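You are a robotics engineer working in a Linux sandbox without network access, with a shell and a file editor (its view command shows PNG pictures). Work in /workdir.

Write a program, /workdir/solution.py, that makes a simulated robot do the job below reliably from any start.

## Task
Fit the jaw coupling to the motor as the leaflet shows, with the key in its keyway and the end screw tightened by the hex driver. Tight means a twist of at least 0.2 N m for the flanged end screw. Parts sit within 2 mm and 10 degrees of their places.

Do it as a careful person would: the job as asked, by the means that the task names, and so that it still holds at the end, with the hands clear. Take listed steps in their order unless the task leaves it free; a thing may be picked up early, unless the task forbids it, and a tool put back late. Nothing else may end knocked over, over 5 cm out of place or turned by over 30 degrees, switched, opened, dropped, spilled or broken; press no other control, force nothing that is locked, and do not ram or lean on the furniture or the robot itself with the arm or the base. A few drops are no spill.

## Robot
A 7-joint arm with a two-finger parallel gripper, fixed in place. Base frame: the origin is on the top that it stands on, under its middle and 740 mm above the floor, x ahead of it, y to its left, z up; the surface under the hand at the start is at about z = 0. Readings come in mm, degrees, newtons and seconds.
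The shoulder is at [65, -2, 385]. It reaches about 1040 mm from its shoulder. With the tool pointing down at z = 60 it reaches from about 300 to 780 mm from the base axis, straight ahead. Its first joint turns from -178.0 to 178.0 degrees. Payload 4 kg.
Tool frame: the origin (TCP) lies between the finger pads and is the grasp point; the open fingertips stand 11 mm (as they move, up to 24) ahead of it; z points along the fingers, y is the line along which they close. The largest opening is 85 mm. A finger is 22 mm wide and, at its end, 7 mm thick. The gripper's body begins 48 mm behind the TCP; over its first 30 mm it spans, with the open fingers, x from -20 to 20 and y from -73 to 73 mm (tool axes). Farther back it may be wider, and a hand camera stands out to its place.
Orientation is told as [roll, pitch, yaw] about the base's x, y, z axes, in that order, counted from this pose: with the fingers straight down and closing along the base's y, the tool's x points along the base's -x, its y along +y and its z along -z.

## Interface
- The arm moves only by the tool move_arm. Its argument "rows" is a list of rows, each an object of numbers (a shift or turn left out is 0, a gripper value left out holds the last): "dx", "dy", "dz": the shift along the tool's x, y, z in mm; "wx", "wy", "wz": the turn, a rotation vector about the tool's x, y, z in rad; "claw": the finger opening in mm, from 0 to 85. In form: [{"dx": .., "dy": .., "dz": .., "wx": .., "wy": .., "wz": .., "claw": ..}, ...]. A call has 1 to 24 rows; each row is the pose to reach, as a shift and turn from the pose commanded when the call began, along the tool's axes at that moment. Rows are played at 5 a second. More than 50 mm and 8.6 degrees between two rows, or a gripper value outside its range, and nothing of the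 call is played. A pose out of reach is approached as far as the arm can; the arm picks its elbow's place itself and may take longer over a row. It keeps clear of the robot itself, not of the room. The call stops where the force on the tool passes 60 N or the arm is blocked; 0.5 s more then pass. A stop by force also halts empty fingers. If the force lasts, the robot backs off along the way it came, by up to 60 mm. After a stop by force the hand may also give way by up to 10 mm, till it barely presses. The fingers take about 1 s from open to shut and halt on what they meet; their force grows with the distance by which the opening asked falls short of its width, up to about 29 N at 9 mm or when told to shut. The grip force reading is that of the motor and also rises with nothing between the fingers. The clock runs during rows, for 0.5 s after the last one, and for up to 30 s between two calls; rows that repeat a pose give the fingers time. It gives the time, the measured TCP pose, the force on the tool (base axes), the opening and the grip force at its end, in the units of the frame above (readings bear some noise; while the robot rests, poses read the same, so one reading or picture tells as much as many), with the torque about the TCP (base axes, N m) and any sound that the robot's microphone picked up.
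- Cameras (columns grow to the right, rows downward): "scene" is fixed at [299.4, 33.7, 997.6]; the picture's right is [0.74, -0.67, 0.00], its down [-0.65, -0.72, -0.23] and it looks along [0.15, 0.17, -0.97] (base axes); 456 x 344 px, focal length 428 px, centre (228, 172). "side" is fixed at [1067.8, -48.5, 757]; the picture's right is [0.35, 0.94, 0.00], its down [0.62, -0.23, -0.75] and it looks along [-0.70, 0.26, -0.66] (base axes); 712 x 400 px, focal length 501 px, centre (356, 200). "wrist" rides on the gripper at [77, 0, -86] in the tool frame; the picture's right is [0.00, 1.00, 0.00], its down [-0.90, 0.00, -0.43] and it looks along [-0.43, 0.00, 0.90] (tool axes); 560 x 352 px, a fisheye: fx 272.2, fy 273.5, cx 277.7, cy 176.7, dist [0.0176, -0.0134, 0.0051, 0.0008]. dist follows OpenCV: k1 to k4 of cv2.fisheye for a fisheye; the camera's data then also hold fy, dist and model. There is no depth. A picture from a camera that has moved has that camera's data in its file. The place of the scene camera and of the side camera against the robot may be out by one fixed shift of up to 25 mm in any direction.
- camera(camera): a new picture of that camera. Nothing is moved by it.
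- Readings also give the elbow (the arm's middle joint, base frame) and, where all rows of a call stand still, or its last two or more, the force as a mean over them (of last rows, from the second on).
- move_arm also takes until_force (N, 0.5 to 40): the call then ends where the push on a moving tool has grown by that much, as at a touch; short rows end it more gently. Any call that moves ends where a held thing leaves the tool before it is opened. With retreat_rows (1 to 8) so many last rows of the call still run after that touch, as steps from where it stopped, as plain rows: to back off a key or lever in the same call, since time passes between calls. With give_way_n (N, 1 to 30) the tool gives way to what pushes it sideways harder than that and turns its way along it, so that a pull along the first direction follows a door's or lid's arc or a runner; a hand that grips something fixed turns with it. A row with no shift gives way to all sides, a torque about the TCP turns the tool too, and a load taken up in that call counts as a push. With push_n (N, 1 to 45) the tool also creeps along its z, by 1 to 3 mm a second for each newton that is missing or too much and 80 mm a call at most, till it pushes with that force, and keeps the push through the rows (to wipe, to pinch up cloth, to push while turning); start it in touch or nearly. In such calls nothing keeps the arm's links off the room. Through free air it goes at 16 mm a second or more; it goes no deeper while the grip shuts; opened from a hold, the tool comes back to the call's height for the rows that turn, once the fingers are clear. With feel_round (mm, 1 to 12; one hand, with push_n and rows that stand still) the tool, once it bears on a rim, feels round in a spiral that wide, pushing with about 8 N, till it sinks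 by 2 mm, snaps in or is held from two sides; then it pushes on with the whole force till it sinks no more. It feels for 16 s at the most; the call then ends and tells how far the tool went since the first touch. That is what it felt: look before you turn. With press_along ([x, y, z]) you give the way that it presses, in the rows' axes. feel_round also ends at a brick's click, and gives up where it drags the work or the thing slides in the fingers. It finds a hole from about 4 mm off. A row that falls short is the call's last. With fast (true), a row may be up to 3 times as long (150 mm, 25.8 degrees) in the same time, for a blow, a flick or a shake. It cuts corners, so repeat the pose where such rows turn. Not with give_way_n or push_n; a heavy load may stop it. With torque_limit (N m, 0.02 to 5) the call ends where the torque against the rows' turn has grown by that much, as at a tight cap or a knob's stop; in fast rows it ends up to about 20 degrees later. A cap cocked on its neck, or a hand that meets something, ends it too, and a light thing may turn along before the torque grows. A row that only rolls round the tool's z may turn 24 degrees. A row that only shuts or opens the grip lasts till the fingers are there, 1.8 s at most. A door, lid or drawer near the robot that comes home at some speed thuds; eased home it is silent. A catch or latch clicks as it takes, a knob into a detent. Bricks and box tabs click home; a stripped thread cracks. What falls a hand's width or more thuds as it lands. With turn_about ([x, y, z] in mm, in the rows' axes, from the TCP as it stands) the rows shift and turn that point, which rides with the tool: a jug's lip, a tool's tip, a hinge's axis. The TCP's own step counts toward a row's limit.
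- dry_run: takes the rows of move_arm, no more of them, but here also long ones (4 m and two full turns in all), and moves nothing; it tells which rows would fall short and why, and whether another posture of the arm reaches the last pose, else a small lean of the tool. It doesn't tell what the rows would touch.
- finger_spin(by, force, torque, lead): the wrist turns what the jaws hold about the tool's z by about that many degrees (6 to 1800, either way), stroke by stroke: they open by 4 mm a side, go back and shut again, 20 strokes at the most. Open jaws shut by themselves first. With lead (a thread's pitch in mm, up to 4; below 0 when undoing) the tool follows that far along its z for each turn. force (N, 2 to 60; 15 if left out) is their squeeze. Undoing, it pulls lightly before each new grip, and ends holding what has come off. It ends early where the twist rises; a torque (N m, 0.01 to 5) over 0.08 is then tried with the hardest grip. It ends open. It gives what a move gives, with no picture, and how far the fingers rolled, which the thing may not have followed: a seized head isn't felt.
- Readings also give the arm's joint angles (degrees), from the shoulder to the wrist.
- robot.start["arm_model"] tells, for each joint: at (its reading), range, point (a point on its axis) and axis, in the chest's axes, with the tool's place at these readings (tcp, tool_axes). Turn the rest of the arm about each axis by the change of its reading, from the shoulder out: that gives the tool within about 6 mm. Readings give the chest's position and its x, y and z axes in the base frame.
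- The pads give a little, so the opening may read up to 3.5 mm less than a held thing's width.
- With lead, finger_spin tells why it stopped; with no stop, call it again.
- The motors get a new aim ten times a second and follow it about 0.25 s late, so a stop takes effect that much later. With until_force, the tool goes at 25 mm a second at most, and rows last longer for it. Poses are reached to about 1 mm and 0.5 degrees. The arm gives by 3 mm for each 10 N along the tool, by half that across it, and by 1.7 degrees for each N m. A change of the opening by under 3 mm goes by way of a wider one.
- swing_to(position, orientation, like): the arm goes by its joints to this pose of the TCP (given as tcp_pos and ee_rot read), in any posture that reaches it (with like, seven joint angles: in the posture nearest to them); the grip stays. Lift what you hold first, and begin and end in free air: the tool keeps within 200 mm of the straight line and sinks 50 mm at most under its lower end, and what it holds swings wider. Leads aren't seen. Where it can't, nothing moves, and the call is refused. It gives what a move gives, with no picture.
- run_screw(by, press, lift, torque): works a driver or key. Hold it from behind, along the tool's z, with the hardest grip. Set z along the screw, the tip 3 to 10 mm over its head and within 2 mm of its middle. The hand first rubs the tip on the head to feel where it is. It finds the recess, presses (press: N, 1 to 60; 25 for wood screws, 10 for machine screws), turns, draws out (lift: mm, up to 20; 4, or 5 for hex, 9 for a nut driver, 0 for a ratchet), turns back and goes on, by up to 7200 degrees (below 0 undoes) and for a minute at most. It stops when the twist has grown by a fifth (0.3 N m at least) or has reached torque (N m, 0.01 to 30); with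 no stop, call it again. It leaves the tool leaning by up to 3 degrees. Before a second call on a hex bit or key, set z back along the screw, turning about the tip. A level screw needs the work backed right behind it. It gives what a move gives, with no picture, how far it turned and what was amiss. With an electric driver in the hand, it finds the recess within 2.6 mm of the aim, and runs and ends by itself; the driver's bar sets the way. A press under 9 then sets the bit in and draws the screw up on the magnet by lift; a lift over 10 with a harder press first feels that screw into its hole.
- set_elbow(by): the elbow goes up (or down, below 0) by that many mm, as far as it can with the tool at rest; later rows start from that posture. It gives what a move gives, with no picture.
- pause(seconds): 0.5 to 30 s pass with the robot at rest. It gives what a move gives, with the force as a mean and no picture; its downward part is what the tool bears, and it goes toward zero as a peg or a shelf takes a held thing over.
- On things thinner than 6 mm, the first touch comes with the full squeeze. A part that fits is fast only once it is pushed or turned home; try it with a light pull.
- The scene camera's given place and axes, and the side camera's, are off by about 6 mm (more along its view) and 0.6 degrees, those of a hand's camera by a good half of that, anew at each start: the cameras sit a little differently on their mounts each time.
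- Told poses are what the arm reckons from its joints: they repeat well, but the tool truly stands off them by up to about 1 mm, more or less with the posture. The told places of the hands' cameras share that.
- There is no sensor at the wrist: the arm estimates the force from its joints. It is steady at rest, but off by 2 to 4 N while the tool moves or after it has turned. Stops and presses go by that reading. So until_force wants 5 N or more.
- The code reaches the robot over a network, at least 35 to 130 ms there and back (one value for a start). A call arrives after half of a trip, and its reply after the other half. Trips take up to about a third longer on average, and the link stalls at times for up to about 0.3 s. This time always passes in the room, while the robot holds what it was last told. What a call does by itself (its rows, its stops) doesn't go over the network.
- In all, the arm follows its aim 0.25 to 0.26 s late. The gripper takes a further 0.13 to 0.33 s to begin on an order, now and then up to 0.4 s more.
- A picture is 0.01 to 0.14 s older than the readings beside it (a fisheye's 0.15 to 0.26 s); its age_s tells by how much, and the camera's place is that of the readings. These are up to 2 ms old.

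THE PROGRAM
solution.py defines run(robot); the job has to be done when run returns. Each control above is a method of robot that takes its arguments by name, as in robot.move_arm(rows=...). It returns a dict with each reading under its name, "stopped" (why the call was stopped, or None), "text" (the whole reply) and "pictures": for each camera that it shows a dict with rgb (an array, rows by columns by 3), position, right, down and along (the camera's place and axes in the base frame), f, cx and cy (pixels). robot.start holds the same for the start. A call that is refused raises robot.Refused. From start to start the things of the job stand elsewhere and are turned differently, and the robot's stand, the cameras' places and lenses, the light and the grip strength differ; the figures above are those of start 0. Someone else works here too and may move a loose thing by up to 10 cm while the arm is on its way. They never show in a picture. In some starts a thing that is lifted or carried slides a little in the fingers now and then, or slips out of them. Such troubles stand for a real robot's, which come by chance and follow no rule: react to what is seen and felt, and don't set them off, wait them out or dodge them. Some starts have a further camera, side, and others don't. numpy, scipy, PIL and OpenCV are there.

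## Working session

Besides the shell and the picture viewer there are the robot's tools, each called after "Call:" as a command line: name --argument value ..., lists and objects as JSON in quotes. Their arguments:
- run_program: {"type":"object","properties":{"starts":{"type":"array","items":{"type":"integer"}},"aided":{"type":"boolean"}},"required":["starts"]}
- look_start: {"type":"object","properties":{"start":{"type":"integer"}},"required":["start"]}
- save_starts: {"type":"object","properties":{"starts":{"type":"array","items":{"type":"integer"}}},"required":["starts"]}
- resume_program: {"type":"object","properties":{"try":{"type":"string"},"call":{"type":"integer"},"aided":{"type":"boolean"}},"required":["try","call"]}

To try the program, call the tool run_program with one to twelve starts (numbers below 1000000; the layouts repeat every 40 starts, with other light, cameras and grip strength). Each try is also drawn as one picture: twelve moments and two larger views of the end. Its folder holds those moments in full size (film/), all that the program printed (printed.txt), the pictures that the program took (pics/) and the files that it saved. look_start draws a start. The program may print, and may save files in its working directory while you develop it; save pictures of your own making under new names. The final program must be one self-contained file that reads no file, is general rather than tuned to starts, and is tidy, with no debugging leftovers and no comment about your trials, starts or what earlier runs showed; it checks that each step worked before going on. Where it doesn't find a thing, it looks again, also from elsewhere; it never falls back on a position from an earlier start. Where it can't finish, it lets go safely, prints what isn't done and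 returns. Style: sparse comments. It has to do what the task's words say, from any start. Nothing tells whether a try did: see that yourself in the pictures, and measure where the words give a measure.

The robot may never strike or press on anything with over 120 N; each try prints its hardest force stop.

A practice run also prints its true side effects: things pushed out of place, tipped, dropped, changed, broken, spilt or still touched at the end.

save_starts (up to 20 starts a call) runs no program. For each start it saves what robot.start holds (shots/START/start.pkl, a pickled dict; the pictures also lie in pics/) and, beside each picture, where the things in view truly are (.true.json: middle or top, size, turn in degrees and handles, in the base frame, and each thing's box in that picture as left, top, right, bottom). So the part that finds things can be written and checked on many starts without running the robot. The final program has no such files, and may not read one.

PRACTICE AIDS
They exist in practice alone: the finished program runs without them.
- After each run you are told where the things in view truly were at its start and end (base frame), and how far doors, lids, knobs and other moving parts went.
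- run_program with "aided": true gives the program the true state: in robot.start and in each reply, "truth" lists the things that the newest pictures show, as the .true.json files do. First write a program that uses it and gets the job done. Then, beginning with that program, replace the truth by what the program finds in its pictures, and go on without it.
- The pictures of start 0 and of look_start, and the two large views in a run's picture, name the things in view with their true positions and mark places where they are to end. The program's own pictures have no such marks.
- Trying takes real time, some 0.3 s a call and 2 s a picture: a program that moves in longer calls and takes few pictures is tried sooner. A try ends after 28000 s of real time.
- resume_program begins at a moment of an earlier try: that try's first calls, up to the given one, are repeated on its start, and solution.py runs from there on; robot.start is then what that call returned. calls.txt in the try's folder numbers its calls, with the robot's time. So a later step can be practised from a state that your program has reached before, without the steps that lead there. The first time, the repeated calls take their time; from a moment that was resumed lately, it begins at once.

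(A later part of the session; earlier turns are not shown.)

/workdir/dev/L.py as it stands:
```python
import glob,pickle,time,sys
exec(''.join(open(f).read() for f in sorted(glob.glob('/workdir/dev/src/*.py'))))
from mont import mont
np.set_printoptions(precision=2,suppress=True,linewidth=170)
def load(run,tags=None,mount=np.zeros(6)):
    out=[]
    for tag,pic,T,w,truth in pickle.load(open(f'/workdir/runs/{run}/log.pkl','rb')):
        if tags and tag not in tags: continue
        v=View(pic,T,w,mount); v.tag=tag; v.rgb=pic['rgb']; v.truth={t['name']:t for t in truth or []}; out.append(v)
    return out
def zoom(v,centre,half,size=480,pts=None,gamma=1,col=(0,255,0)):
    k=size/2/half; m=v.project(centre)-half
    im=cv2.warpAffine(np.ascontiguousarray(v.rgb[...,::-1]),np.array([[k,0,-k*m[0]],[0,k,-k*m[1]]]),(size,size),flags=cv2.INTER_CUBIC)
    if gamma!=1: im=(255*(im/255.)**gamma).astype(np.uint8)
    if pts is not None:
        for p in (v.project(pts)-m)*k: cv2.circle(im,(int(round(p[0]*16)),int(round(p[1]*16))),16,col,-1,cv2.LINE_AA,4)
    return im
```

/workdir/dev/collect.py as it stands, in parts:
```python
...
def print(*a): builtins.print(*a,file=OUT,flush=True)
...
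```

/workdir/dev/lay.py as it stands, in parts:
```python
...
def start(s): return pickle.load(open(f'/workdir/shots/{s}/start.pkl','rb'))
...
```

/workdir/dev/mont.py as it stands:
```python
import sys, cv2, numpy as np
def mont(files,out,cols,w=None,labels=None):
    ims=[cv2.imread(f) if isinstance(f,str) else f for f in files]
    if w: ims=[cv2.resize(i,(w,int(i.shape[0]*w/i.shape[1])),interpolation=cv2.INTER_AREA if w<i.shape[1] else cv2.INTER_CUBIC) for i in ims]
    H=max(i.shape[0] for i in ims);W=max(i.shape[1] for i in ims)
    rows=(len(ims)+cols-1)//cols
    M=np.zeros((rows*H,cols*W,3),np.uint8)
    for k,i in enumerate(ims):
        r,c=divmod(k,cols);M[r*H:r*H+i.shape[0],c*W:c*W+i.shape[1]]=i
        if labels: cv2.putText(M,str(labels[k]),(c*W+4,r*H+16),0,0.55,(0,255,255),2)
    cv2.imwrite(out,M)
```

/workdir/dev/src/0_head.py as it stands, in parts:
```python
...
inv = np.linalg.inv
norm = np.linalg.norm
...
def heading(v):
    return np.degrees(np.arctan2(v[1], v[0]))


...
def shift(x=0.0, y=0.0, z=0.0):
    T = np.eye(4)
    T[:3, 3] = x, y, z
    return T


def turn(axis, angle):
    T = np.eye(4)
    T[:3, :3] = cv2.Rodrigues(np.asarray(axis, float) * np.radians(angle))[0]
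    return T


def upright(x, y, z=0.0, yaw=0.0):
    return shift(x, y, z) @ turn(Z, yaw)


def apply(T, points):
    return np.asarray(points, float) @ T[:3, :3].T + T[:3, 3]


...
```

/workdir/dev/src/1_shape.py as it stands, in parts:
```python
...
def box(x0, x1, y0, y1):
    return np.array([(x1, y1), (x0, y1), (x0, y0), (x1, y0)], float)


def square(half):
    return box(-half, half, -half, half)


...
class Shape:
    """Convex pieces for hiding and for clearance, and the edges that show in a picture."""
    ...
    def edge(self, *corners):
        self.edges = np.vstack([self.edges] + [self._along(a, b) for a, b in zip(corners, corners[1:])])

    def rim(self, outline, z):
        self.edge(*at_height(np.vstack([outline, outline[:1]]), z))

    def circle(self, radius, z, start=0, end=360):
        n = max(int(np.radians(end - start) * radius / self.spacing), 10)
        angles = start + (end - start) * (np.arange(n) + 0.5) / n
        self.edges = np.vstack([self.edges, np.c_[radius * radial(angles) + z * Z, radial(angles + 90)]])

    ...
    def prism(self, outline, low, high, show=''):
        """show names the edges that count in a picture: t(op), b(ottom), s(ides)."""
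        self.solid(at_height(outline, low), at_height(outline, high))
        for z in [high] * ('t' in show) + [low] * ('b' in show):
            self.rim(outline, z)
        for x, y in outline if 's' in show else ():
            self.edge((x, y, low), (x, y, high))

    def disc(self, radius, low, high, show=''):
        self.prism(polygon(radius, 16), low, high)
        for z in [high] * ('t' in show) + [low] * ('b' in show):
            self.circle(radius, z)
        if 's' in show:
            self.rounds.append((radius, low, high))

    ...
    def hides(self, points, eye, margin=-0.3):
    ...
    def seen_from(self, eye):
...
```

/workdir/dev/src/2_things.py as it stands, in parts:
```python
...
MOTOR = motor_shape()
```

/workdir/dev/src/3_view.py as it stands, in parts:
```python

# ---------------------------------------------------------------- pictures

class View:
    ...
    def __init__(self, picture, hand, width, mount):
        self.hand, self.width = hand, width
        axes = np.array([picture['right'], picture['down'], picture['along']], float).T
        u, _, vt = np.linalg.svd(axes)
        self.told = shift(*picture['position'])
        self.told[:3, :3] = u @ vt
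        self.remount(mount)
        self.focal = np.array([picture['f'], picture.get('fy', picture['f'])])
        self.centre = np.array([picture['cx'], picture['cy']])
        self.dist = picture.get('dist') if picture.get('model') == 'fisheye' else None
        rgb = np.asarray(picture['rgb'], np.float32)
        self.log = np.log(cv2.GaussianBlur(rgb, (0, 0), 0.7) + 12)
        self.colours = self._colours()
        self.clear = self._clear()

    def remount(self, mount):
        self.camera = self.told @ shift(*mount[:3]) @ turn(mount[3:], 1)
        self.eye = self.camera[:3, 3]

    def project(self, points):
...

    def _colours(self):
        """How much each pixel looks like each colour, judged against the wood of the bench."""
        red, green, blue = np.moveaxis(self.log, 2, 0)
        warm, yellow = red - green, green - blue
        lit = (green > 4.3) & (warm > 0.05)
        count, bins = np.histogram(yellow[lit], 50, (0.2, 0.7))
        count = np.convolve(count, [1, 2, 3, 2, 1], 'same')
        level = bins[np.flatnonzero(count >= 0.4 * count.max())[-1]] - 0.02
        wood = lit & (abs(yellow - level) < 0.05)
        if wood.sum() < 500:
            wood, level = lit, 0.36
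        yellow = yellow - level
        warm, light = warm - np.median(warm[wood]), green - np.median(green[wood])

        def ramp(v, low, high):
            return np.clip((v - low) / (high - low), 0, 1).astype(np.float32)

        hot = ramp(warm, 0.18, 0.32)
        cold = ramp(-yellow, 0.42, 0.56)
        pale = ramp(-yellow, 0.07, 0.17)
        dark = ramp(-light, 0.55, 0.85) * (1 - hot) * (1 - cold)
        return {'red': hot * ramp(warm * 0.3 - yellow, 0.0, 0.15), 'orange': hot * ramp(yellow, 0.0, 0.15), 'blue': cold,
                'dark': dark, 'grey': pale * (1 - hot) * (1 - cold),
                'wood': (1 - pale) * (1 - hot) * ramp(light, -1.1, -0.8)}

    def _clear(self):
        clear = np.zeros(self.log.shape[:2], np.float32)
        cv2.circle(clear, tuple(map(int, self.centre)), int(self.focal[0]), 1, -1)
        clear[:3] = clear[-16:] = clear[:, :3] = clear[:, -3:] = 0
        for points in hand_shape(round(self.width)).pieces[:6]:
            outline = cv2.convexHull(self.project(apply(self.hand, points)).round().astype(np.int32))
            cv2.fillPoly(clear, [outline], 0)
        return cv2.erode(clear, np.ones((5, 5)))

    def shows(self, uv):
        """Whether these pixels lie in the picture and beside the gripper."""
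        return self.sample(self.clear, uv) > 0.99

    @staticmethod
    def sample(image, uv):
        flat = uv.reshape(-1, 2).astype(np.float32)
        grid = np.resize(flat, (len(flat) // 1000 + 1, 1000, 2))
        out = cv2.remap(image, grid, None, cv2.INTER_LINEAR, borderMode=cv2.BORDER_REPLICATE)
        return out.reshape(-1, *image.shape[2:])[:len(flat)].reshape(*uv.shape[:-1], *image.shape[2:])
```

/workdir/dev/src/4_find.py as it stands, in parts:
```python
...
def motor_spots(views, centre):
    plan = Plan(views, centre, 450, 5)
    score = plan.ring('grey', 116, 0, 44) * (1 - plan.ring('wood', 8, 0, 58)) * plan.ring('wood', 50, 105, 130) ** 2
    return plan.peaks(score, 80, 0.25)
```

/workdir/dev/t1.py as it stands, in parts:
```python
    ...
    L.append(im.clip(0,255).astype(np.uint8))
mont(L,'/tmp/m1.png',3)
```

Call:
run_program --starts '[17,4,10,13,19,39,0,30,6,21]' --aided true

```text
start 17: the program ran to its end; ended at 64 s after 44 calls; force stops 0; side effects: none; picture: runs/019_start17/film.png
truly, at the start (base frame, mm): motor hub middle [13.0, 331.0, 20.0], turned -96.0 degrees; coupling spider middle [172.0, 523.0, 8.0], turned 97.0 degrees; pump hub middle [342.0, 376.0, 20.0], turned 161.0 degrees; flanged end screw middle [72.0, 265.0, 11.0], turned 85.0 degrees; leaflet middle [549.0, 316.0, 133.0], turned -95.0 degrees; hex driver middle [217.0, 93.0, 71.0], turned -103.0 degrees; parts block middle [230.0, 147.0, 17.0], turned -103.0 degrees
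truly, at the end (base frame, mm): motor hub middle [13.0, 331.0, 20.0], turned -96.0 degrees; shaft key middle [319.0, 299.0, 12.0], turned -40.0 degrees; coupling spider middle [172.0, 523.0, 8.0], turned 97.0 degrees; pump hub middle [342.0, 376.0, 20.0], turned 161.0 degrees; flanged end screw middle [72.0, 265.0, 11.0], turned 85.0 degrees; hex driver middle [217.0, 93.0, 71.0], turned -103.0 degrees; parts block middle [230.0, 147.0, 17.0], turned -103.0 degrees

start 4: the program ran to its end; ended at 53 s after 44 calls; force stops 0; side effects: none; picture: runs/019_start4/film.png
truly, at the start (base frame, mm): motor hub middle [331.0, 406.0, 20.0], turned 173.0 degrees; coupling spider middle [117.0, 580.0, 8.0], turned -113.0 degrees; pump hub middle [77.0, 432.0, 20.0], turned -167.0 degrees; flanged end screw middle [408.0, 657.0, 11.0], turned -72.0 degrees
truly, at the end (base frame, mm): motor hub middle [331.0, 406.0, 20.0], turned 173.0 degrees; shaft key middle [402.0, 549.0, 12.0], turned 105.0 degrees; coupling spider middle [117.0, 580.0, 8.0], turned -113.0 degrees; pump hub middle [77.0, 432.0, 20.0], turned -167.0 degrees; flanged end screw middle [408.0, 657.0, 11.0], turned -72.0 degrees

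start 10: the program ran to its end; ended at 60 s after 44 calls; force stops 0; side effects: none; picture: runs/019_start10/film.png
truly, at the start (base frame, mm): motor hub middle [446.0, 307.0, 20.0], turned 145.0 degrees; coupling spider middle [673.0, 312.0, 8.0], turned -7.0 degrees; pump hub middle [373.0, 207.0, 20.0], turned -165.0 degrees; flanged end screw middle [349.0, 10.0, 11.0], turned -85.0 degrees; hex driver middle [215.0, 38.0, 71.0], turned -160.0 degrees
truly, at the end (base frame, mm): motor hub middle [446.0, 307.0, 20.0], turned 145.0 degrees; shaft key middle [492.0, -61.0, 12.0], turned 147.0 degrees; coupling spider middle [673.0, 312.0, 8.0], turned -7.0 degrees; pump hub middle [373.0, 207.0, 20.0], turned -165.0 degrees; flanged end screw middle [349.0, 10.0, 11.0], turned -85.0 degrees; hex driver middle [215.0, 38.0, 71.0], turned -160.0 degrees; parts block middle [267.0, 56.0, 17.0], turned -160.0 degrees

start 13: the program ran to its end; ended at 56 s after 44 calls; force stops 0; side effects: none; picture: runs/019_start13/film.png
truly, at the start (base frame, mm): motor hub middle [577.0, 293.0, 20.0], turned 118.0 degrees; shaft key middle [555.0, -21.0, 12.0], turned 76.0 degrees; coupling spider middle [723.0, 330.0, 8.0], turned 175.0 degrees; pump hub middle [693.0, 183.0, 20.0], turned -61.0 degrees; flanged end screw middle [412.0, 18.0, 11.0], turned -144.0 degrees; leaflet middle [647.0, -181.0, 133.0], turned -124.0 degrees; lid middle [460.0, -502.0, 153.0], turned -120.0 degrees; penetrating oil can middle [460.0, -502.0, 81.0], turned -120.0 degrees; hex driver middle [262.0, 45.0, 71.0], turned -140.0 degrees
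truly, at the end (base frame, mm): motor hub middle [577.0, 293.0, 20.0], turned 118.0 degrees; shaft key middle [555.0, -21.0, 12.0], turned 76.0 degrees; coupling spider middle [723.0, 330.0, 8.0], turned 175.0 degrees; pump hub middle [693.0, 183.0, 20.0], turned -61.0 degrees; flanged end screw middle [412.0, 18.0, 11.0], turned -144.0 degrees; hex driver middle [262.0, 45.0, 71.0], turned -140.0 degrees; parts block middle [304.0, 81.0, 17.0], turned -140.0 degrees

start 19: the program ran to its end; ended at 59 s after 44 calls; force stops 0; side effects: none; picture: runs/019_start19/film.png
truly, at the start (base frame, mm): motor hub middle [414.0, 41.0, 20.0], turned -70.0 degrees; shaft key middle [684.0, 84.0, 12.0], turned 134.0 degrees; coupling spider middle [421.0, 136.0, 8.0], turned 173.0 degrees; pump hub middle [346.0, 174.0, 20.0], turned 173.0 degrees; flanged end screw middle [794.0, 160.0, 11.0], turned -48.0 degrees; leaflet middle [673.0, 353.0, 133.0], turned 19.0 degrees; hex driver middle [863.0, 37.0, 71.0], turned -14.0 degrees; parts block middle [809.0, 50.0, 17.0], turned -14.0 degrees
truly, at the end (base frame, mm): motor hub middle [414.0, 41.0, 20.0], turned -70.0 degrees; shaft key middle [684.0, 84.0, 12.0], turned 134.0 degrees; coupling spider middle [421.0, 136.0, 8.0], turned 173.0 degrees; pump hub middle [346.0, 174.0, 20.0], turned 173.0 degrees; flanged end screw middle [794.0, 160.0, 11.0], turned -48.0 degrees

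start 39: the program ran to its end; ended at 54 s after 44 calls; force stops 0; side effects: none; picture: runs/019_start39/film.png
truly, at the start (base frame, mm): motor hub middle [493.0, 372.0, 20.0], turned 147.0 degrees; shaft key middle [516.0, 71.0, 3.0], turned -44.0 degrees; coupling spider middle [757.0, 363.0, 8.0], turned 171.0 degrees; pump hub middle [727.0, 234.0, 20.0], turned -76.0 degrees; flanged end screw middle [411.0, 195.0, 11.0], turned -159.0 degrees; hex driver middle [417.0, -51.0, 71.0], turned -126.0 degrees
truly, at the end (base frame, mm): motor hub middle [493.0, 372.0, 20.0], turned 147.0 degrees; shaft key middle [516.0, 71.0, 3.0], turned -44.0 degrees; coupling spider middle [757.0, 363.0, 8.0], turned 171.0 degrees; pump hub middle [727.0, 234.0, 20.0], turned -76.0 degrees; flanged end screw middle [411.0, 195.0, 11.0], turned -159.0 degrees; hex driver middle [417.0, -51.0, 71.0], turned -126.0 degrees; parts block middle [450.0, -7.0, 17.0], turned -126.0 degrees

start 0: the program ran to its end; ended at 58 s after 44 calls; force stops 0; side effects: none; picture: runs/019_start0/film.png
truly, at the start (base frame, mm): motor hub middle [679.0, 181.0, 20.0], turned -7.0 degrees; shaft key middle [606.0, 124.0, 12.0], turned -127.0 degrees; coupling spider middle [467.0, 309.0, 8.0], turned -19.0 degrees; pump hub middle [265.0, 246.0, 20.0], turned -143.0 degrees; flanged end screw middle [749.0, 365.0, 11.0], turned -80.0 degrees; leaflet middle [440.0, 540.0, 133.0], turned -5.0 degrees
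truly, at the end (base frame, mm): motor hub middle [679.0, 181.0, 20.0], turned -7.0 degrees; shaft key middle [606.0, 124.0, 12.0], turned -127.0 degrees; coupling spider middle [467.0, 309.0, 8.0], turned -19.0 degrees; pump hub middle [265.0, 246.0, 20.0], turned -143.0 degrees; flanged end screw middle [749.0, 365.0, 11.0], turned -80.0 degrees; leaflet middle [440.0, 540.0, 133.0], turned -5.0 degrees

start 30: the program ran to its end; ended at 57 s after 44 calls; force stops 0; side effects: none; picture: runs/019_start30/film.png
truly, at the start (base frame, mm): motor hub middle [390.0, -10.0, 20.0], turned -73.0 degrees; shaft key middle [698.0, -137.0, 12.0], turned -36.0 degrees; coupling spider middle [474.0, -190.0, 8.0], turned 21.0 degrees; pump hub middle [380.0, 123.0, 20.0], turned 77.0 degrees; flanged end screw middle [712.0, -26.0, 11.0], turned -173.0 degrees; leaflet middle [609.0, 355.0, 133.0], turned -13.0 degrees
truly, at the end (base frame, mm): motor hub middle [390.0, -10.0, 20.0], turned -73.0 degrees; shaft key middle [698.0, -137.0, 12.0], turned -36.0 degrees; coupling spider middle [474.0, -190.0, 8.0], turned 21.0 degrees; pump hub middle [380.0, 123.0, 20.0], turned 77.0 degrees; flanged end screw middle [712.0, -26.0, 11.0], turned -173.0 degrees; leaflet middle [609.0, 355.0, 133.0], turned -13.0 degrees

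start 6: the program ran to its end; ended at 61 s after 44 calls; force stops 0; side effects: none; picture: runs/019_start6/film.png
truly, at the start (base frame, mm): motor hub middle [650.0, 153.0, 20.0], turned -20.0 degrees; shaft key middle [369.0, 177.0, 12.0], turned -119.0 degrees; coupling spider middle [394.0, 226.0, 8.0], turned -140.0 degrees; pump hub middle [544.0, 406.0, 20.0], turned 100.0 degrees; flanged end screw middle [462.0, 152.0, 11.0], turned -168.0 degrees; hex driver middle [314.0, 37.0, 71.0], turned -149.0 degrees
truly, at the end (base frame, mm): motor hub middle [650.0, 153.0, 20.0], turned -20.0 degrees; shaft key middle [369.0, 177.0, 12.0], turned -119.0 degrees; coupling spider middle [394.0, 226.0, 8.0], turned -140.0 degrees; pump hub middle [544.0, 406.0, 20.0], turned 100.0 degrees; flanged end screw middle [462.0, 152.0, 11.0], turned -168.0 degrees; hex driver middle [314.0, 37.0, 71.0], turned -149.0 degrees; parts block middle [361.0, 66.0, 17.0], turned -149.0 degrees

start 21: the program ran to its end; ended at 61 s after 44 calls; force stops 0; side effects: none; picture: runs/019_start21/film.png
truly, at the start (base frame, mm): motor hub middle [685.0, 332.0, 20.0], turned -123.0 degrees; shaft key middle [413.0, 210.0, 12.0], turned -73.0 degrees; coupling spider middle [756.0, 254.0, 8.0], turned -110.0 degrees; pump hub middle [658.0, 99.0, 20.0], turned -11.0 degrees; flanged end screw middle [371.0, 137.0, 11.0], turned 35.0 degrees; hex driver middle [433.0, 1.0, 71.0], turned -107.0 degrees; parts block middle [450.0, 54.0, 17.0], turned -107.0 degrees
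truly, at the end (base frame, mm): motor hub middle [685.0, 332.0, 20.0], turned -123.0 degrees; shaft key middle [413.0, 210.0, 12.0], turned -73.0 degrees; coupling spider middle [756.0, 254.0, 8.0], turned -110.0 degrees; pump hub middle [658.0, 99.0, 20.0], turned -11.0 degrees; flanged end screw middle [371.0, 137.0, 11.0], turned 35.0 degrees; hex driver middle [433.0, 1.0, 71.0], turned -107.0 degrees; parts block middle [450.0, 54.0, 17.0], turned -107.0 degrees
```

```bash
cd /workdir/runs; grep -E "refused|False" 019*/dbg.txt | cut -c1-200
```

```text
019_start17/dbg.txt:False [-22. 226. 289. 290. -13.] [-14. 260. 289. -74. -13.] [  43.9   54.6 -117.8  135.8   60.1   79.3  -81.6] [110.  -9. 141.   0.  35.  -0.]
```

```bash
cd /workdir/dev; python - <<'EOF'
p='src/3_view.py'; s=open(p).read()
s=s.replace('''        self.log = np.log(cv2.GaussianBlur(rgb, (0, 0), 0.7) + 12)
        self.colours = self._colours()
        self.clear = self._clear()
''','''        rgb = cv2.GaussianBlur(rgb, (0, 0), 0.7)
        self.planes = rgb @ np.float32([[0.33, 0.33, 0.33], [0, 1, -1], [0.8, -0.8, 0]]).T
        self.light = cv2.GaussianBlur(self.planes[..., 0], (0, 0), 2) + 40
        gx, gy = (cv2.Sobel(self.planes, -1, *d, scale=1 / 8) / self.light[..., None] for d in ((1, 0), (0, 1)))
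        self.tensor = np.dstack([(gx * gx).sum(2), (gx * gy).sum(2), (gy * gy).sum(2)])
        self.colours = self._colours(np.log(rgb + 12))
        self.clear = self._clear()
''')
s=s.replace("def _colours(self):","@staticmethod\n    def _colours(log):").replace("np.moveaxis(self.log, 2, 0)","np.moveaxis(log, 2, 0)").replace("np.zeros(self.log.shape[:2], np.float32)","np.zeros_like(self.light)")
s=s.replace("self.camera = self.told @ shift(*mount[:3]) @ turn(mount[3:], 1)","self.camera = self.told @ nudge(mount)")
s+='''    def trace(self, edges, T):
        """Pixels and unit normals of edges, for one pose T or a stack of them."""
        R, t = np.swapaxes(T[..., :3, :3], -1, -2), T[..., None, :3, 3]
        uv = self.project(edges[:, :3] @ R + t)
        along = self.project((edges[:, :3] + 0.2 * edges[:, 3:]) @ R + t) - uv
        return uv, along[..., ::-1] * [-1, 1] / (norm(along, axis=-1, keepdims=True) + 1e-9)

    def edges_of(self, shape, T, others=()):
        edges = shape.seen_from(apply(inv(T), self.eye))
        points = apply(T, edges[:, :3])
        ok = self.shows(self.project(points))
        for other, place in others:
            ok &= ~other.hides(apply(inv(place), points), apply(inv(place), self.eye))
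        return edges[ok]

    def support(self, edges, T):
        """From 0 to 1 for each edge point: how clearly the picture has an edge there, running that way."""
        uv, n = self.trace(edges, T)
        xx, xy, yy = np.moveaxis(self.sample(self.tensor, uv), -1, 0)
        across = xx * n[..., 0] ** 2 + 2 * xy * n[..., 0] * n[..., 1] + yy * n[..., 1] ** 2
        clean = (2 * across - xx - yy).clip(0) ** 2 / (xx + yy + 1e-9)
        return clean / (clean + 0.022 ** 2)

    def match(self, edges, T, reach):
        """The picture's edge nearest to each edge point: its pixel, normal and weight."""
        uv, n = self.trace(edges, T)
        steps = np.arange(-reach - 1, reach + 1.1, 0.25)
        lines = uv[:, None] + steps[:, None] * n[:, None]
        profile = sum(self.sample(self.planes, lines + k * n[:, None, ::-1] * [1, -1]) for k in (-1, 0, 1)) / 3
        slope = norm(profile[:, 4:] - profile[:, :-4], axis=2) / self.sample(self.light, uv)[:, None]
        middle, steps = slope[:, 2:-2], steps[4:-4]
        peak = (middle >= slope[:, 1:-3]) & (middle >= slope[:, 3:-1])
        value = peak * np.sqrt(middle) * np.exp(-0.5 * (steps / reach) ** 2)
        best, rows = value.argmax(1), np.arange(len(uv))
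        left, top, right = (slope[rows, best + k] for k in (0, 2, 4))
        offset = steps[best] + (0.25 * (right - left) / (2 * top - left - right + 1e-6)).clip(-0.25, 0.25)
        return uv + offset[:, None] * n, n, (value[rows, best] > 0) * ((top - 0.012) / 0.04).clip(0, 1)


def fit(shape, views, place, spread, reaches=(3, 2, 1.5, 1.2), others=()):
    """The parameters x, near zero by about spread, for which the shape at place(x, view) lies on the views' edges."""
    spread = np.array(spread, float)
    x = np.zeros(len(spread))
    for reach in reaches:
        seen = [(v, e, v.match(e, place(x, v), reach)) for v in views if len(e := v.edges_of(shape, place(x, v), others))]
        if not seen:
            break

        def misses(x):
            return np.concatenate([((v.project(apply(place(x, v), e[:, :3])) - m[0]) * m[1]).sum(1) for v, e, m in seen])

        r = misses(x)
        J = np.stack([misses(x + d) - r for d in np.eye(len(x)) * 0.01], 1) / 0.01
        for _ in range(4):
            w = np.concatenate([m[2] for _, _, m in seen]) / (1 + (r / (0.4 * reach)) ** 2) ** 2
            step = np.linalg.solve(J.T @ (J * w[:, None]) + np.diag(spread ** -2), -J.T @ (w * r) - x / spread ** 2)
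            x, r = x + step, r + J @ step
    return x


def agreement(shape, views, poses, others=()):
    """The mean support of the shape's edges, for each of a stack of poses that are all near the first."""
    total, count = np.zeros(len(poses)), 0
    for v in views:
        edges = v.edges_of(shape, poses[0], others)
        if len(edges):
            total, count = total + v.support(edges, poses).sum(1), count + len(edges)
    return total / max(count, 8)


def scan(shape, views, T, span, step, yaws=(0,), others=()):
    """The best of the poses on a level grid round T and at those turns about the vertical, with its agreement."""
    ticks = np.r_[0, np.arange(step, span + 1e-6, step), -np.arange(step, span + 1e-6, step)]
    best = (-1, T)
    for yaw in yaws:
        poses = np.tile(turn(Z, yaw) @ T, (len(ticks) ** 2, 1, 1))
        poses[:, :3, 3] = T[:3, 3] + [(x, y, 0) for x, y in product(ticks, ticks)]
        score = agreement(shape, views, poses, others)
        if score.max() > best[0]:
            best = score.max(), poses[score.argmax()]
    return best


def slid(T, x, y, yaw=0.0, z=0.0):
    """T moved along the bench and turned about its own upright."""
    return upright(*(T[:3, 3] + [x, y, z]), yaw) @ shift(*-T[:3, 3]) @ T

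'''
open(p,'w').write(s)
p='src/0_head.py'; s=open(p).read()
s=s.replace('''def apply(T''','''def nudge(x):
    return shift(*x[:3]) @ turn(x[3:6], 1)


def apply(T''')
open(p,'w').write(s)
EOF
cat > t2.py <<'EOF'
from L import *
RUNS=sorted(r.split('/')[-2] for r in glob.glob('/workdir/runs/01[89]*/log.pkl'))
ims=[];CAL={}
for run in RUNS:
    V=load(run); t0=time.time()
    sc=pickle.load(open(f'/workdir/shots/{run.split("start")[1]}/start.pkl','rb'))['pictures']['scene']; p,a=np.array(sc['position']),np.array(sc['along']); hint=p-a*p[2]/a[2]
    spots=motor_spots(V[:1],hint)
    s,T=scan(MOTOR,V[1:2],upright(*spots[0][1]),21,1.5,np.arange(0,90,3))
    x=fit(MOTOR,V[1:2],lambda x,v:slid(T,*x),[3,3,3]); T=slid(T,*x)
    C=V[1:6]
    per=[scan(MOTOR,[v],T,12,1,(0,)) for v in C]
    off={id(v):p[1] for v,p in zip(C,per)}
    def place(x,v): return v.camera@inv(v.told@nudge(x))@slid(T,*x[6:])
    from scipy.optimize import least_squares
    P=MOTOR.edges[:,:3]
    x0=least_squares(lambda x:np.r_[np.concatenate([(v.project(apply(place(x,v),P[::10]))-v.project(apply(off[id(v)],P[::10]))).ravel()/10 for v in C]),x/[4,4,4,.5,.5,.5,9,9,3]],np.zeros(9)).x
    x=x0+fit(MOTOR,C,lambda x,v:place(x0+x,v),[4,4,4,.5,.5,.5,9,9,3],(5,3,2,1.5,1.2,1.2))
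    T=slid(T,*x[6:])
    for v in V: v.remount(x[:6])
    res=np.array([fit(MOTOR,[v],lambda x,v:slid(T,*x),[3,3,3,3]) for v in C])
    print(run,'%.2f %.2f'%(spots[0][0],s),x[:6],T[:2,3],round(heading(T[:3,0]),1),np.array([agreement(MOTOR,[v],T[None])[0] for v in C]),abs(res).max(0),'%.1fs'%(time.time()-t0))
    CAL[run]=(x[:6],T)
    if run[-2:] in ('33','17','10'):
        ims+=[zoom(v,apply(T,[0,0,120]),90,pts=apply(T,v.edges_of(MOTOR,T)[:,:3])) for v in C[1:]]
mont(ims,'/tmp/m1.png',4); pickle.dump(CAL,open('cal.pkl','wb'))
EOF
python t2.py
```

```text
018_start23 0.84 0.85 [-1.74 -0.84 -2.82  0.19  0.14 -0.18] [499.98 140.43] 0.5 [0.86 0.89 0.84 0.92 0.9 ] [0.41 0.21 0.12 0.35] 1.1s
018_start33 0.95 0.88 [-0.36  1.36 -2.97  0.31 -0.05  0.07] [537.57 169.6 ] 44.9 [0.88 0.8  0.9  0.72 0.85] [0.18 0.44 0.07 1.06] 0.9s
018_start8 0.84 0.85 [ 2.58  3.79 -2.01  0.16  0.09 -0.02] [466.71 -99.09] 45.0 [0.85 0.89 0.86 0.89 0.88] [0.3  0.42 0.05 0.71] 0.9s
019_start0 0.84 0.80 [ 1.71  1.79 -4.35 -0.19  0.25 -0.21] [549.7  210.37] -0.1 [0.82 0.86 0.86 0.88 0.87] [0.13 0.15 0.02 0.57] 0.9s
019_start10 0.60 0.78 [-0.84  0.87  0.66  0.39 -0.14  0.04] [466.07  99.37] 44.9 [0.79 0.77 0.92 0.66 0.86] [0.37 0.54 0.09 0.39] 0.9s
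019_start13 0.98 0.77 [2.4  2.1  3.98 0.11 0.02 0.19] [501.81 134.96] 44.4 [0.8  0.79 0.9  0.78 0.82] [0.23 0.21 0.07 0.34] 0.9s
019_start17 0.83 0.82 [ 2.52  1.39 -4.37  0.08  0.14 -0.15] [209.62 399.91] 0.0 [0.84 0.79 0.91 0.82 0.81] [0.62 0.08 0.05 1.14] 0.9s
019_start19 0.66 0.87 [-1.28 -1.14 -3.27 -0.24 -0.04  0.14] [550.27 110.59] -0.4 [0.87 0.85 0.72 0.84 0.84] [0.81 0.39 0.21 0.35] 0.9s
019_start21 0.87 0.80 [-0.38  3.55  1.79  0.42  0.42  0.16] [572.33 205.41] 44.6 [0.81 0.79 0.9  0.75 0.83] [0.21 0.39 0.03 0.44] 0.9s
019_start30 1.00 0.82 [-1.6   2.31  0.33 -0.1  -0.24 -0.21] [549.97  10.52] 0.3 [0.82 0.84 0.76 0.76 0.81] [0.43 0.85 0.1  0.73] 0.9s
019_start39 0.92 0.85 [ 0.96  1.94 -7.    0.38 -0.21  0.07] [538.05 240.48] 45.1 [0.89 0.86 0.89 0.76 0.84] [0.11 0.11 0.16 0.54] 0.9s
019_start4 0.92 0.86 [ 2.84 -0.48 -2.69  0.44 -0.08 -0.08] [240.32 537.23] 45.4 [0.87 0.89 0.91 0.86 0.85] [0.17 0.19 0.04 0.35] 0.9s
019_start6 0.86 0.87 [ 0.73  0.96 -2.73 -0.07  0.09  0.02] [537.35 240.88] 45.2 [0.88 0.84 0.9  0.82 0.84] [0.4  0.51 0.05 0.22] 0.9s
```

View /tmp/m1.png

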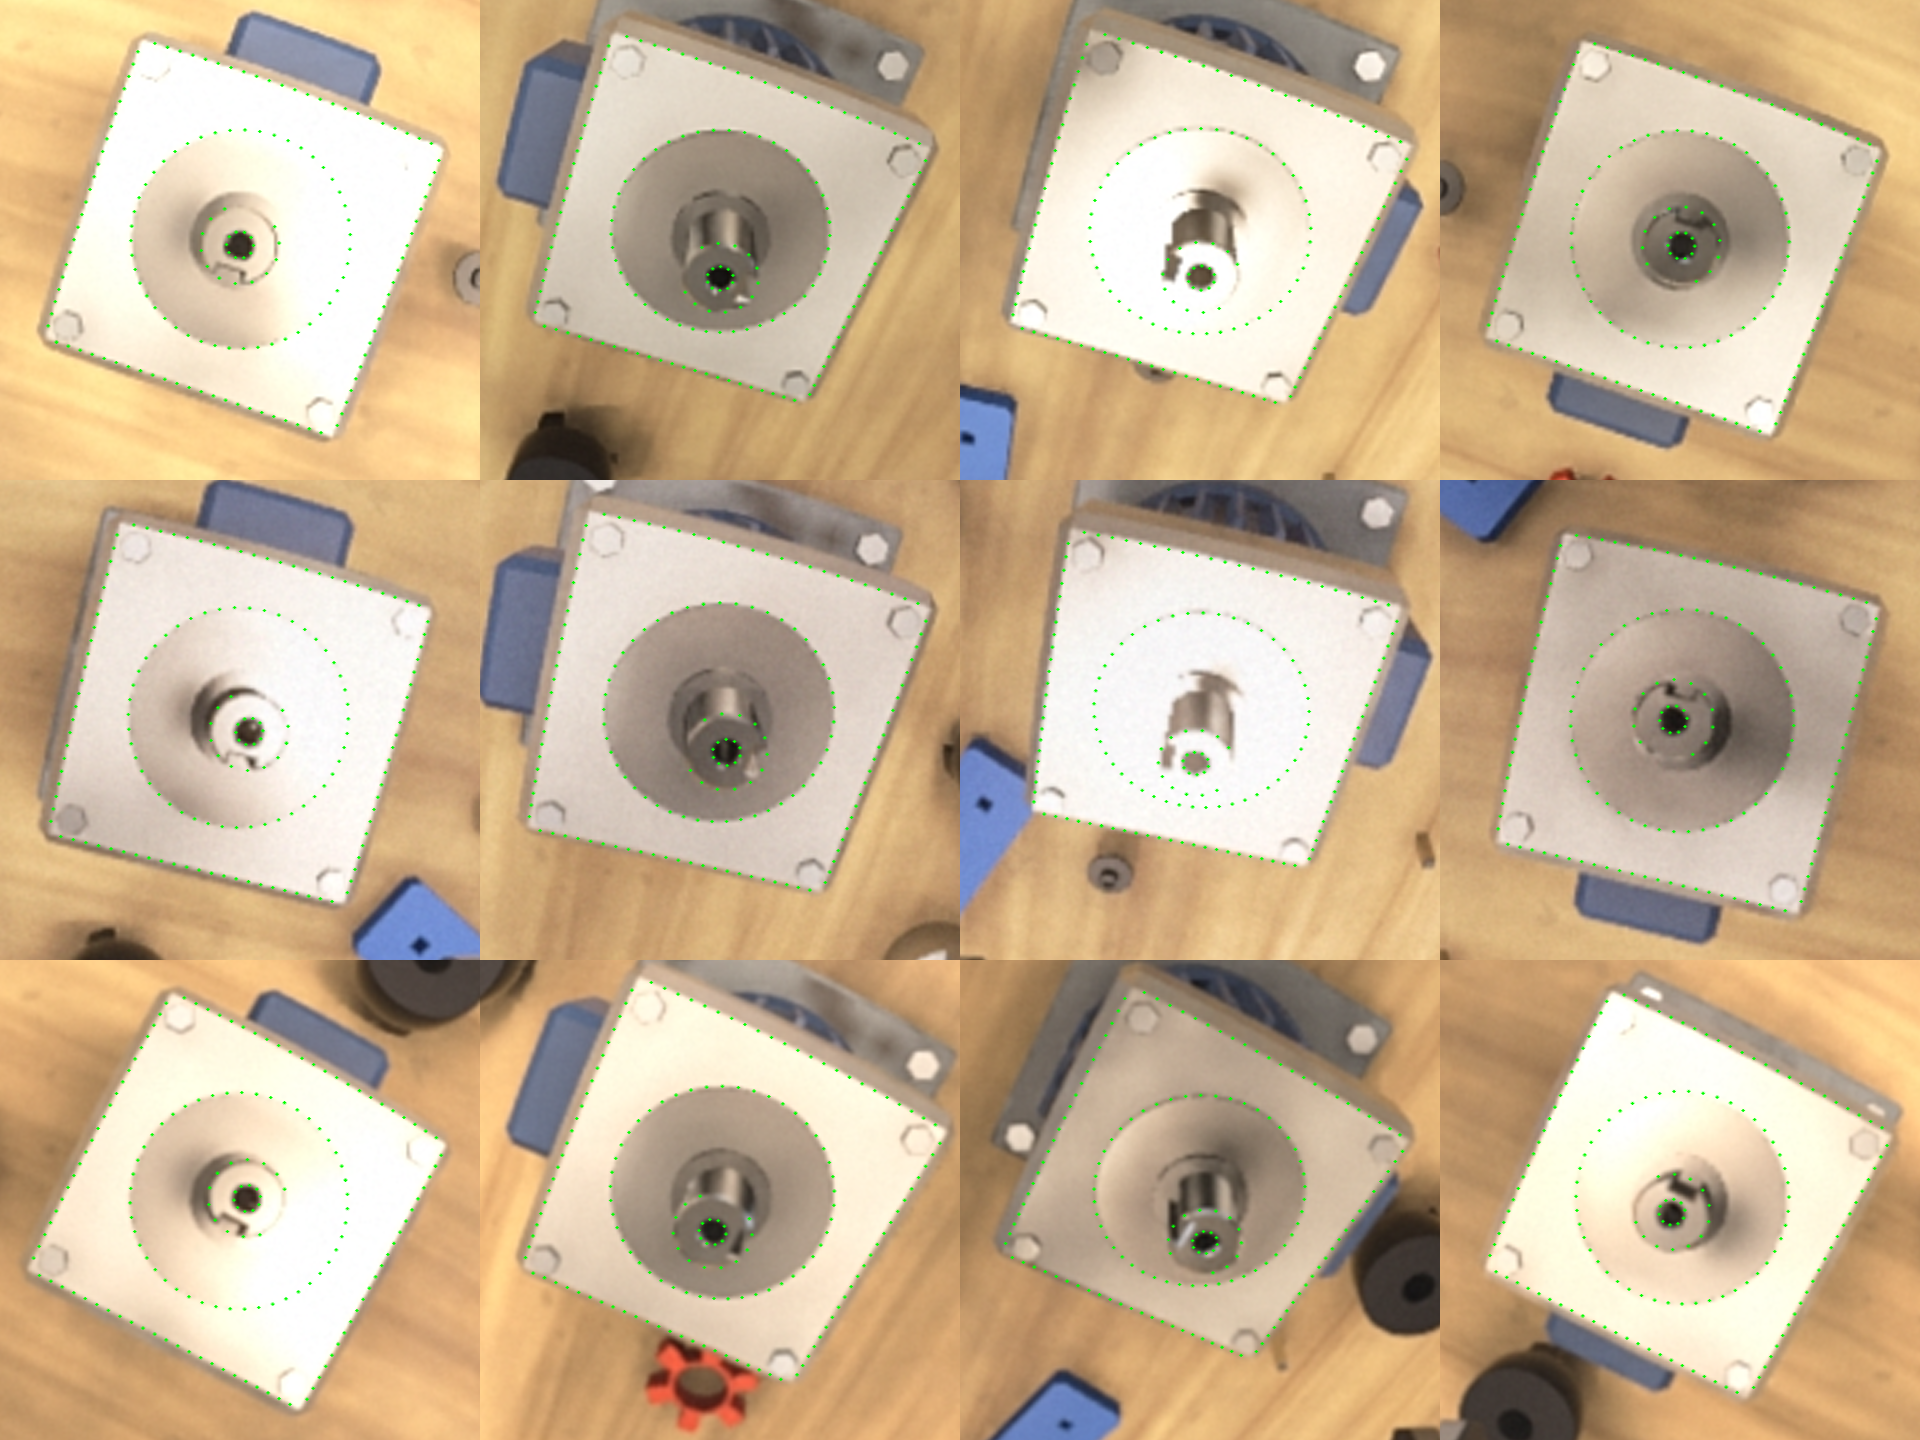

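```bash
cd /workdir/dev; cat > t3.py <<'EOF'
from L import *
CAL=pickle.load(open('cal.pkl','rb'))
D={}
for run,(m,T) in CAL.items():
    V=load(run,mount=m)
    b=[np.mean([v.sample(v.colours['blue']+v.colours['grey'],v.project(apply(slid(T,0,0,a),[[0,57,90],[10,57,90],[-10,57,90]]))).mean() for v in V[1:6]]) for a in (0,90,180,270)]
    bl=[np.mean([v.sample(v.colours['blue'],v.project(apply(slid(T,0,0,a),[[0,57,90],[10,57,90],[-10,57,90]]))).mean() for v in V[1:6]]) for a in (0,90,180,270)]
    T=slid(T,0,0,90*np.argmax(bl)); D[run]=(V,T); print(run,np.array(bl),heading(T[:3,0]).round(1))
    CAL[run]=(m,T)
pickle.dump(CAL,open('cal.pkl','wb'))
def prof(make,A,B):
    out=np.zeros((len(A),len(B)))
    for i,a in enumerate(A):
        for j,b in enumerate(B):
            s=Shape(4); s.hulls=HID.hulls; make(s,a,b); tot=0;n=0
            for V,T in list(D.values())[::2]:
                for v in V[1:8]:
                    e=v.edges_of(s,T)
                    if len(e)==0: continue
                    uv,nn=v.trace(e,T); xx,xy,yy=v.sample(v.tensor,uv).T
                    tot+=np.sqrt(xx*nn[:,0]**2+2*xy*nn[:,0]*nn[:,1]+yy*nn[:,1]**2+1e-9).clip(0,.15).sum(); n+=len(e)
            out[i,j]=tot/max(n,1)
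    return out
HID=Shape(9); HID.prism(square(43),96,113); HID.disc(40,11,96)
ims=[]
for name,make,A,B in (('flange',lambda s,a,b:s.rim(square(a),b),np.arange(42,49,.4),np.arange(96,121,1.)),
   ('plate',lambda s,a,b:s.rim(square(a),b),np.arange(56,68,.7),np.arange(-2,16,1.)),
   ('boxy',lambda s,a,b:s.edge((-20,a,b),(20,a,b)),np.arange(60,76,1),np.arange(40,104,4.)),
   ('boxx',lambda s,a,b:(s.edge((a,52,b),(a,64,b)),s.edge((-a,52,b),(-a,64,b))),np.arange(18,32,1),np.arange(40,104,4.))):
    o=prof(make,A,B); i,j=np.unravel_index(o.argmax(),o.shape); print(name,A[i],B[j],o.max(),A[[0,-1]],B[[0,-1]])
    ims.append(cv2.resize(cv2.applyColorMap((o/o.max()*255).astype(np.uint8).T[::-1],2),(400,400),interpolation=0))
mont(ims,'/tmp/m1.png',4)
EOF
time python t3.py
```

```text
018_start23 [0.   0.   0.37 0.  ] -179.5
018_start33 [0.   0.   0.27 0.  ] -135.1
018_start8 [0.   0.   0.   0.37] -45.0
019_start0 [0.36 0.   0.   0.  ] -0.1
019_start10 [0.   0.   0.31 0.07] -135.1
019_start13 [0.   0.   0.5  0.07] -135.6
019_start17 [0.   0.   0.   0.31] -90.0
019_start19 [0.39 0.   0.   0.  ] -0.4
019_start21 [0.   0.   0.31 0.  ] -135.4
019_start30 [0.43 0.   0.   0.  ] 0.3
019_start39 [0.   0.   0.45 0.  ] -134.9
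019_start4 [0.4 0.  0.  0. ] 45.4
019_start6 [0.   0.   0.29 0.  ] -134.8
flange 44.39999999999999 116.0 0.10035857814296564 [42.  48.8] [ 96. 120.]
plate 65.10000000000004 6.0 0.06088461223871795 [56.  67.9] [-2. 15.]
boxy 72 76.0 0.1291715195570913 [60 75] [ 40. 100.]
boxx 25 76.0 0.08922724161262553 [18 31] [ 40. 100.]
real	0m20.282s
user	0m18.174s
sys	0m2.162s
```

View /tmp/m1.png

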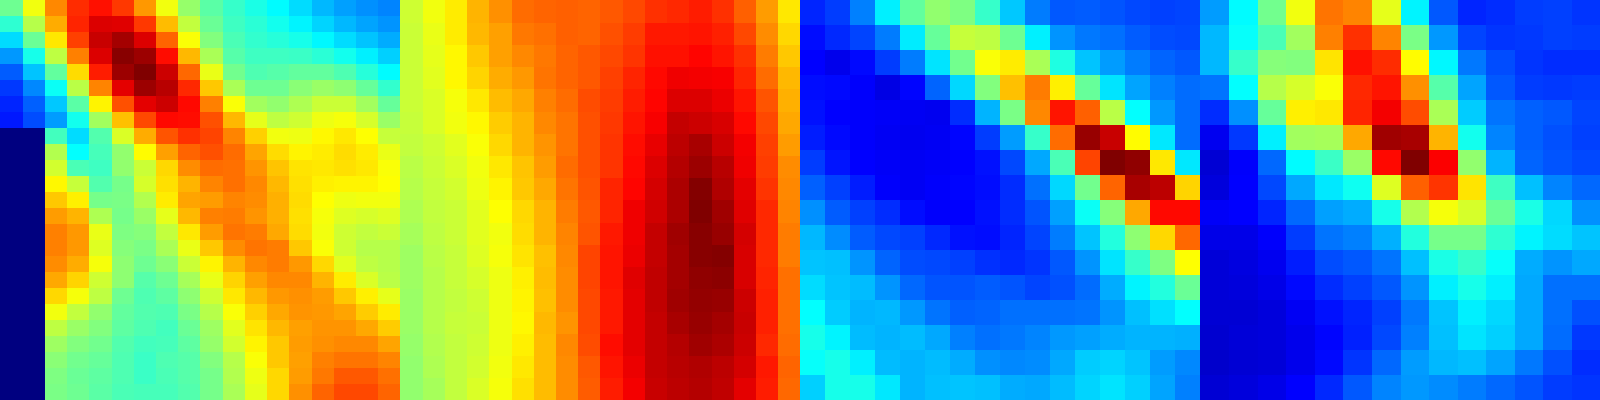

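```bash
cd /workdir/dev; cat > t4.py <<'EOF'
from L import *
CAL=pickle.load(open('cal.pkl','rb'))
D={run:[load(run,mount=m)[1:],m,T] for run,(m,T) in CAL.items()}
P={'top':[44.15,116.7],'out':[47,113.7],'boss':[30.2,117.5],'shaft':[9.3,144],'hole':[3.2,144],'plate':[65,7],'sh':[13.5,119]}
def add(s,k):
    a,z=P[k]
    if k in('top','out','plate'): s.rim(square(a),z)
    elif k=='shaft': s.circle(a,z,-60,240)
    else: s.circle(a,z)
def base():
    s=Shape(4); s.prism(square(P['plate'][0]),0,P['plate'][1]); s.disc(49,8,96); s.prism(square(P['out'][0]),96,P['out'][1]); s.prism(square(P['top'][0]),113,P['top'][1]); s.prism(box(-25,25,44,72),36,79); s.disc(9.4,117,143.8); return s
for it in range(3):
    M=base()
    for k in P: add(M,k)
    out=[]
    for run,d in D.items():
        V,m,T=d
        x=fit(M,V,lambda x,v:v.camera@inv(v.told@nudge(m+x[:6]))@slid(T,*x[6:]),[4,4,4,.5,.5,.5,9,9,3],(2,1.5,1.2))
        d[1]=m+x[:6]; d[2]=slid(T,*x[6:])
        for v in V: v.remount(d[1]); v.T=d[2]
        res=np.array([fit(M,[v],lambda x,v:slid(v.T,*x),[3,3,3,3],(2,1.2)) for v in V[:5]])
        if it==2: print(run,d[1],d[2][:2,3],heading(d[2][:3,0]).round(1),abs(res).max(0))
    print('mean mount',np.mean([d[1] for d in D.values()],0))
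    for k in P:
        s=base(); add(s,k); a,z=P[k]
        x=fit(s,[v for d in D.values() for v in (d[0] if k=='plate' else d[0][:5])],lambda x,v:v.T@shift(0,0,x[1])@np.diag([1+x[0]/a,1+x[0]/a,1,1]),[3,3],(1.5,1))
        P[k]=[a+x[0],z+x[1]]
    print({k:np.round(v,2).tolist() for k,v in P.items()})
pickle.dump({r:(d[1],d[2]) for r,d in D.items()},open('cal.pkl','wb'))
EOF
time python t4.py
```

```text
mean mount [ 0.83  0.58 -2.32 -0.09 -0.02 -0.06]
{'top': [44.26, 116.16], 'out': [48.17, 112.01], 'boss': [30.23, 116.96], 'shaft': [9.48, 143.5], 'hole': [3.16, 143.33], 'plate': [65.41, 5.89], 'sh': [13.55, 118.0]}
mean mount [ 0.77  0.59 -2.   -0.03 -0.01 -0.06]
{'top': [44.27, 115.78], 'out': [48.2, 111.67], 'boss': [30.23, 116.54], 'shaft': [9.57, 143.16], 'hole': [3.16, 143.33], 'plate': [65.52, 4.94], 'sh': [13.57, 117.13]}
018_start23 [-0.92 -2.94 -2.54 -0.28 -0.17  0.15] [499.88 140.42] -179.9 [0.35 0.18 0.06 0.69]
018_start33 [ 0.22  0.4  -2.94  0.09 -0.16 -0.08] [537.58 169.71] -135.0 [0.18 0.19 0.03 0.65]
018_start8 [ 2.28  2.83 -1.82  0.01  0.17 -0.06] [466.83 -99.19] -45.0 [0.11 0.11 0.03 0.67]
019_start0 [ 1.88  0.43 -4.3  -0.49  0.23 -0.3 ] [549.76 210.37] 0.0 [0.15 0.15 0.04 0.43]
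019_start10 [-0.58  0.07  0.99  0.22 -0.19 -0.06] [466.13  99.44] -134.9 [0.23 0.11 0.04 0.45]
019_start13 [ 2.86  1.29  4.31 -0.04  0.05 -0.45] [501.87 134.82] -135.0 [0.13 0.07 0.07 0.46]
019_start17 [ 2.29 -0.02 -4.27 -0.21  0.22 -0.12] [209.8  399.96] -89.9 [0.32 0.24 0.08 0.76]
019_start19 [-0.48 -1.43 -3.13 -0.31 -0.18 -0.24] [549.98 110.56] -0.0 [0.4  0.24 0.06 0.29]
019_start21 [-0.34  2.97  1.97  0.31  0.52 -0.29] [572.53 205.46] -135.0 [0.14 0.15 0.05 0.36]
019_start30 [-2.41  2.11  0.91 -0.08 -0.08  0.09] [549.94  10.45] 0.0 [0.14 0.28 0.07 0.46]
019_start39 [ 1.5   0.76 -6.8   0.14 -0.37  0.17] [538.05 240.59] -135.0 [0.15 0.23 0.11 0.64]
019_start4 [ 2.9  -1.39 -2.52  0.26 -0.17  0.24] [240.3 537.2] 45.0 [0.08 0.06 0.05 0.62]
019_start6 [ 0.74  0.98 -2.13  0.01  0.04  0.25] [537.43 241.  ] -134.9 [0.21 0.12 0.06 0.56]
mean mount [ 0.76  0.47 -1.71 -0.03 -0.01 -0.05]
{'top': [44.25, 115.57], 'out': [48.18, 111.45], 'boss': [30.22, 116.31], 'shaft': [9.59, 142.93], 'hole': [3.16, 143.33], 'plate': [65.54, 4.41], 'sh': [13.56, 116.84]}
real	0m12.773s
user	0m11.167s
sys	0m1.723s
```

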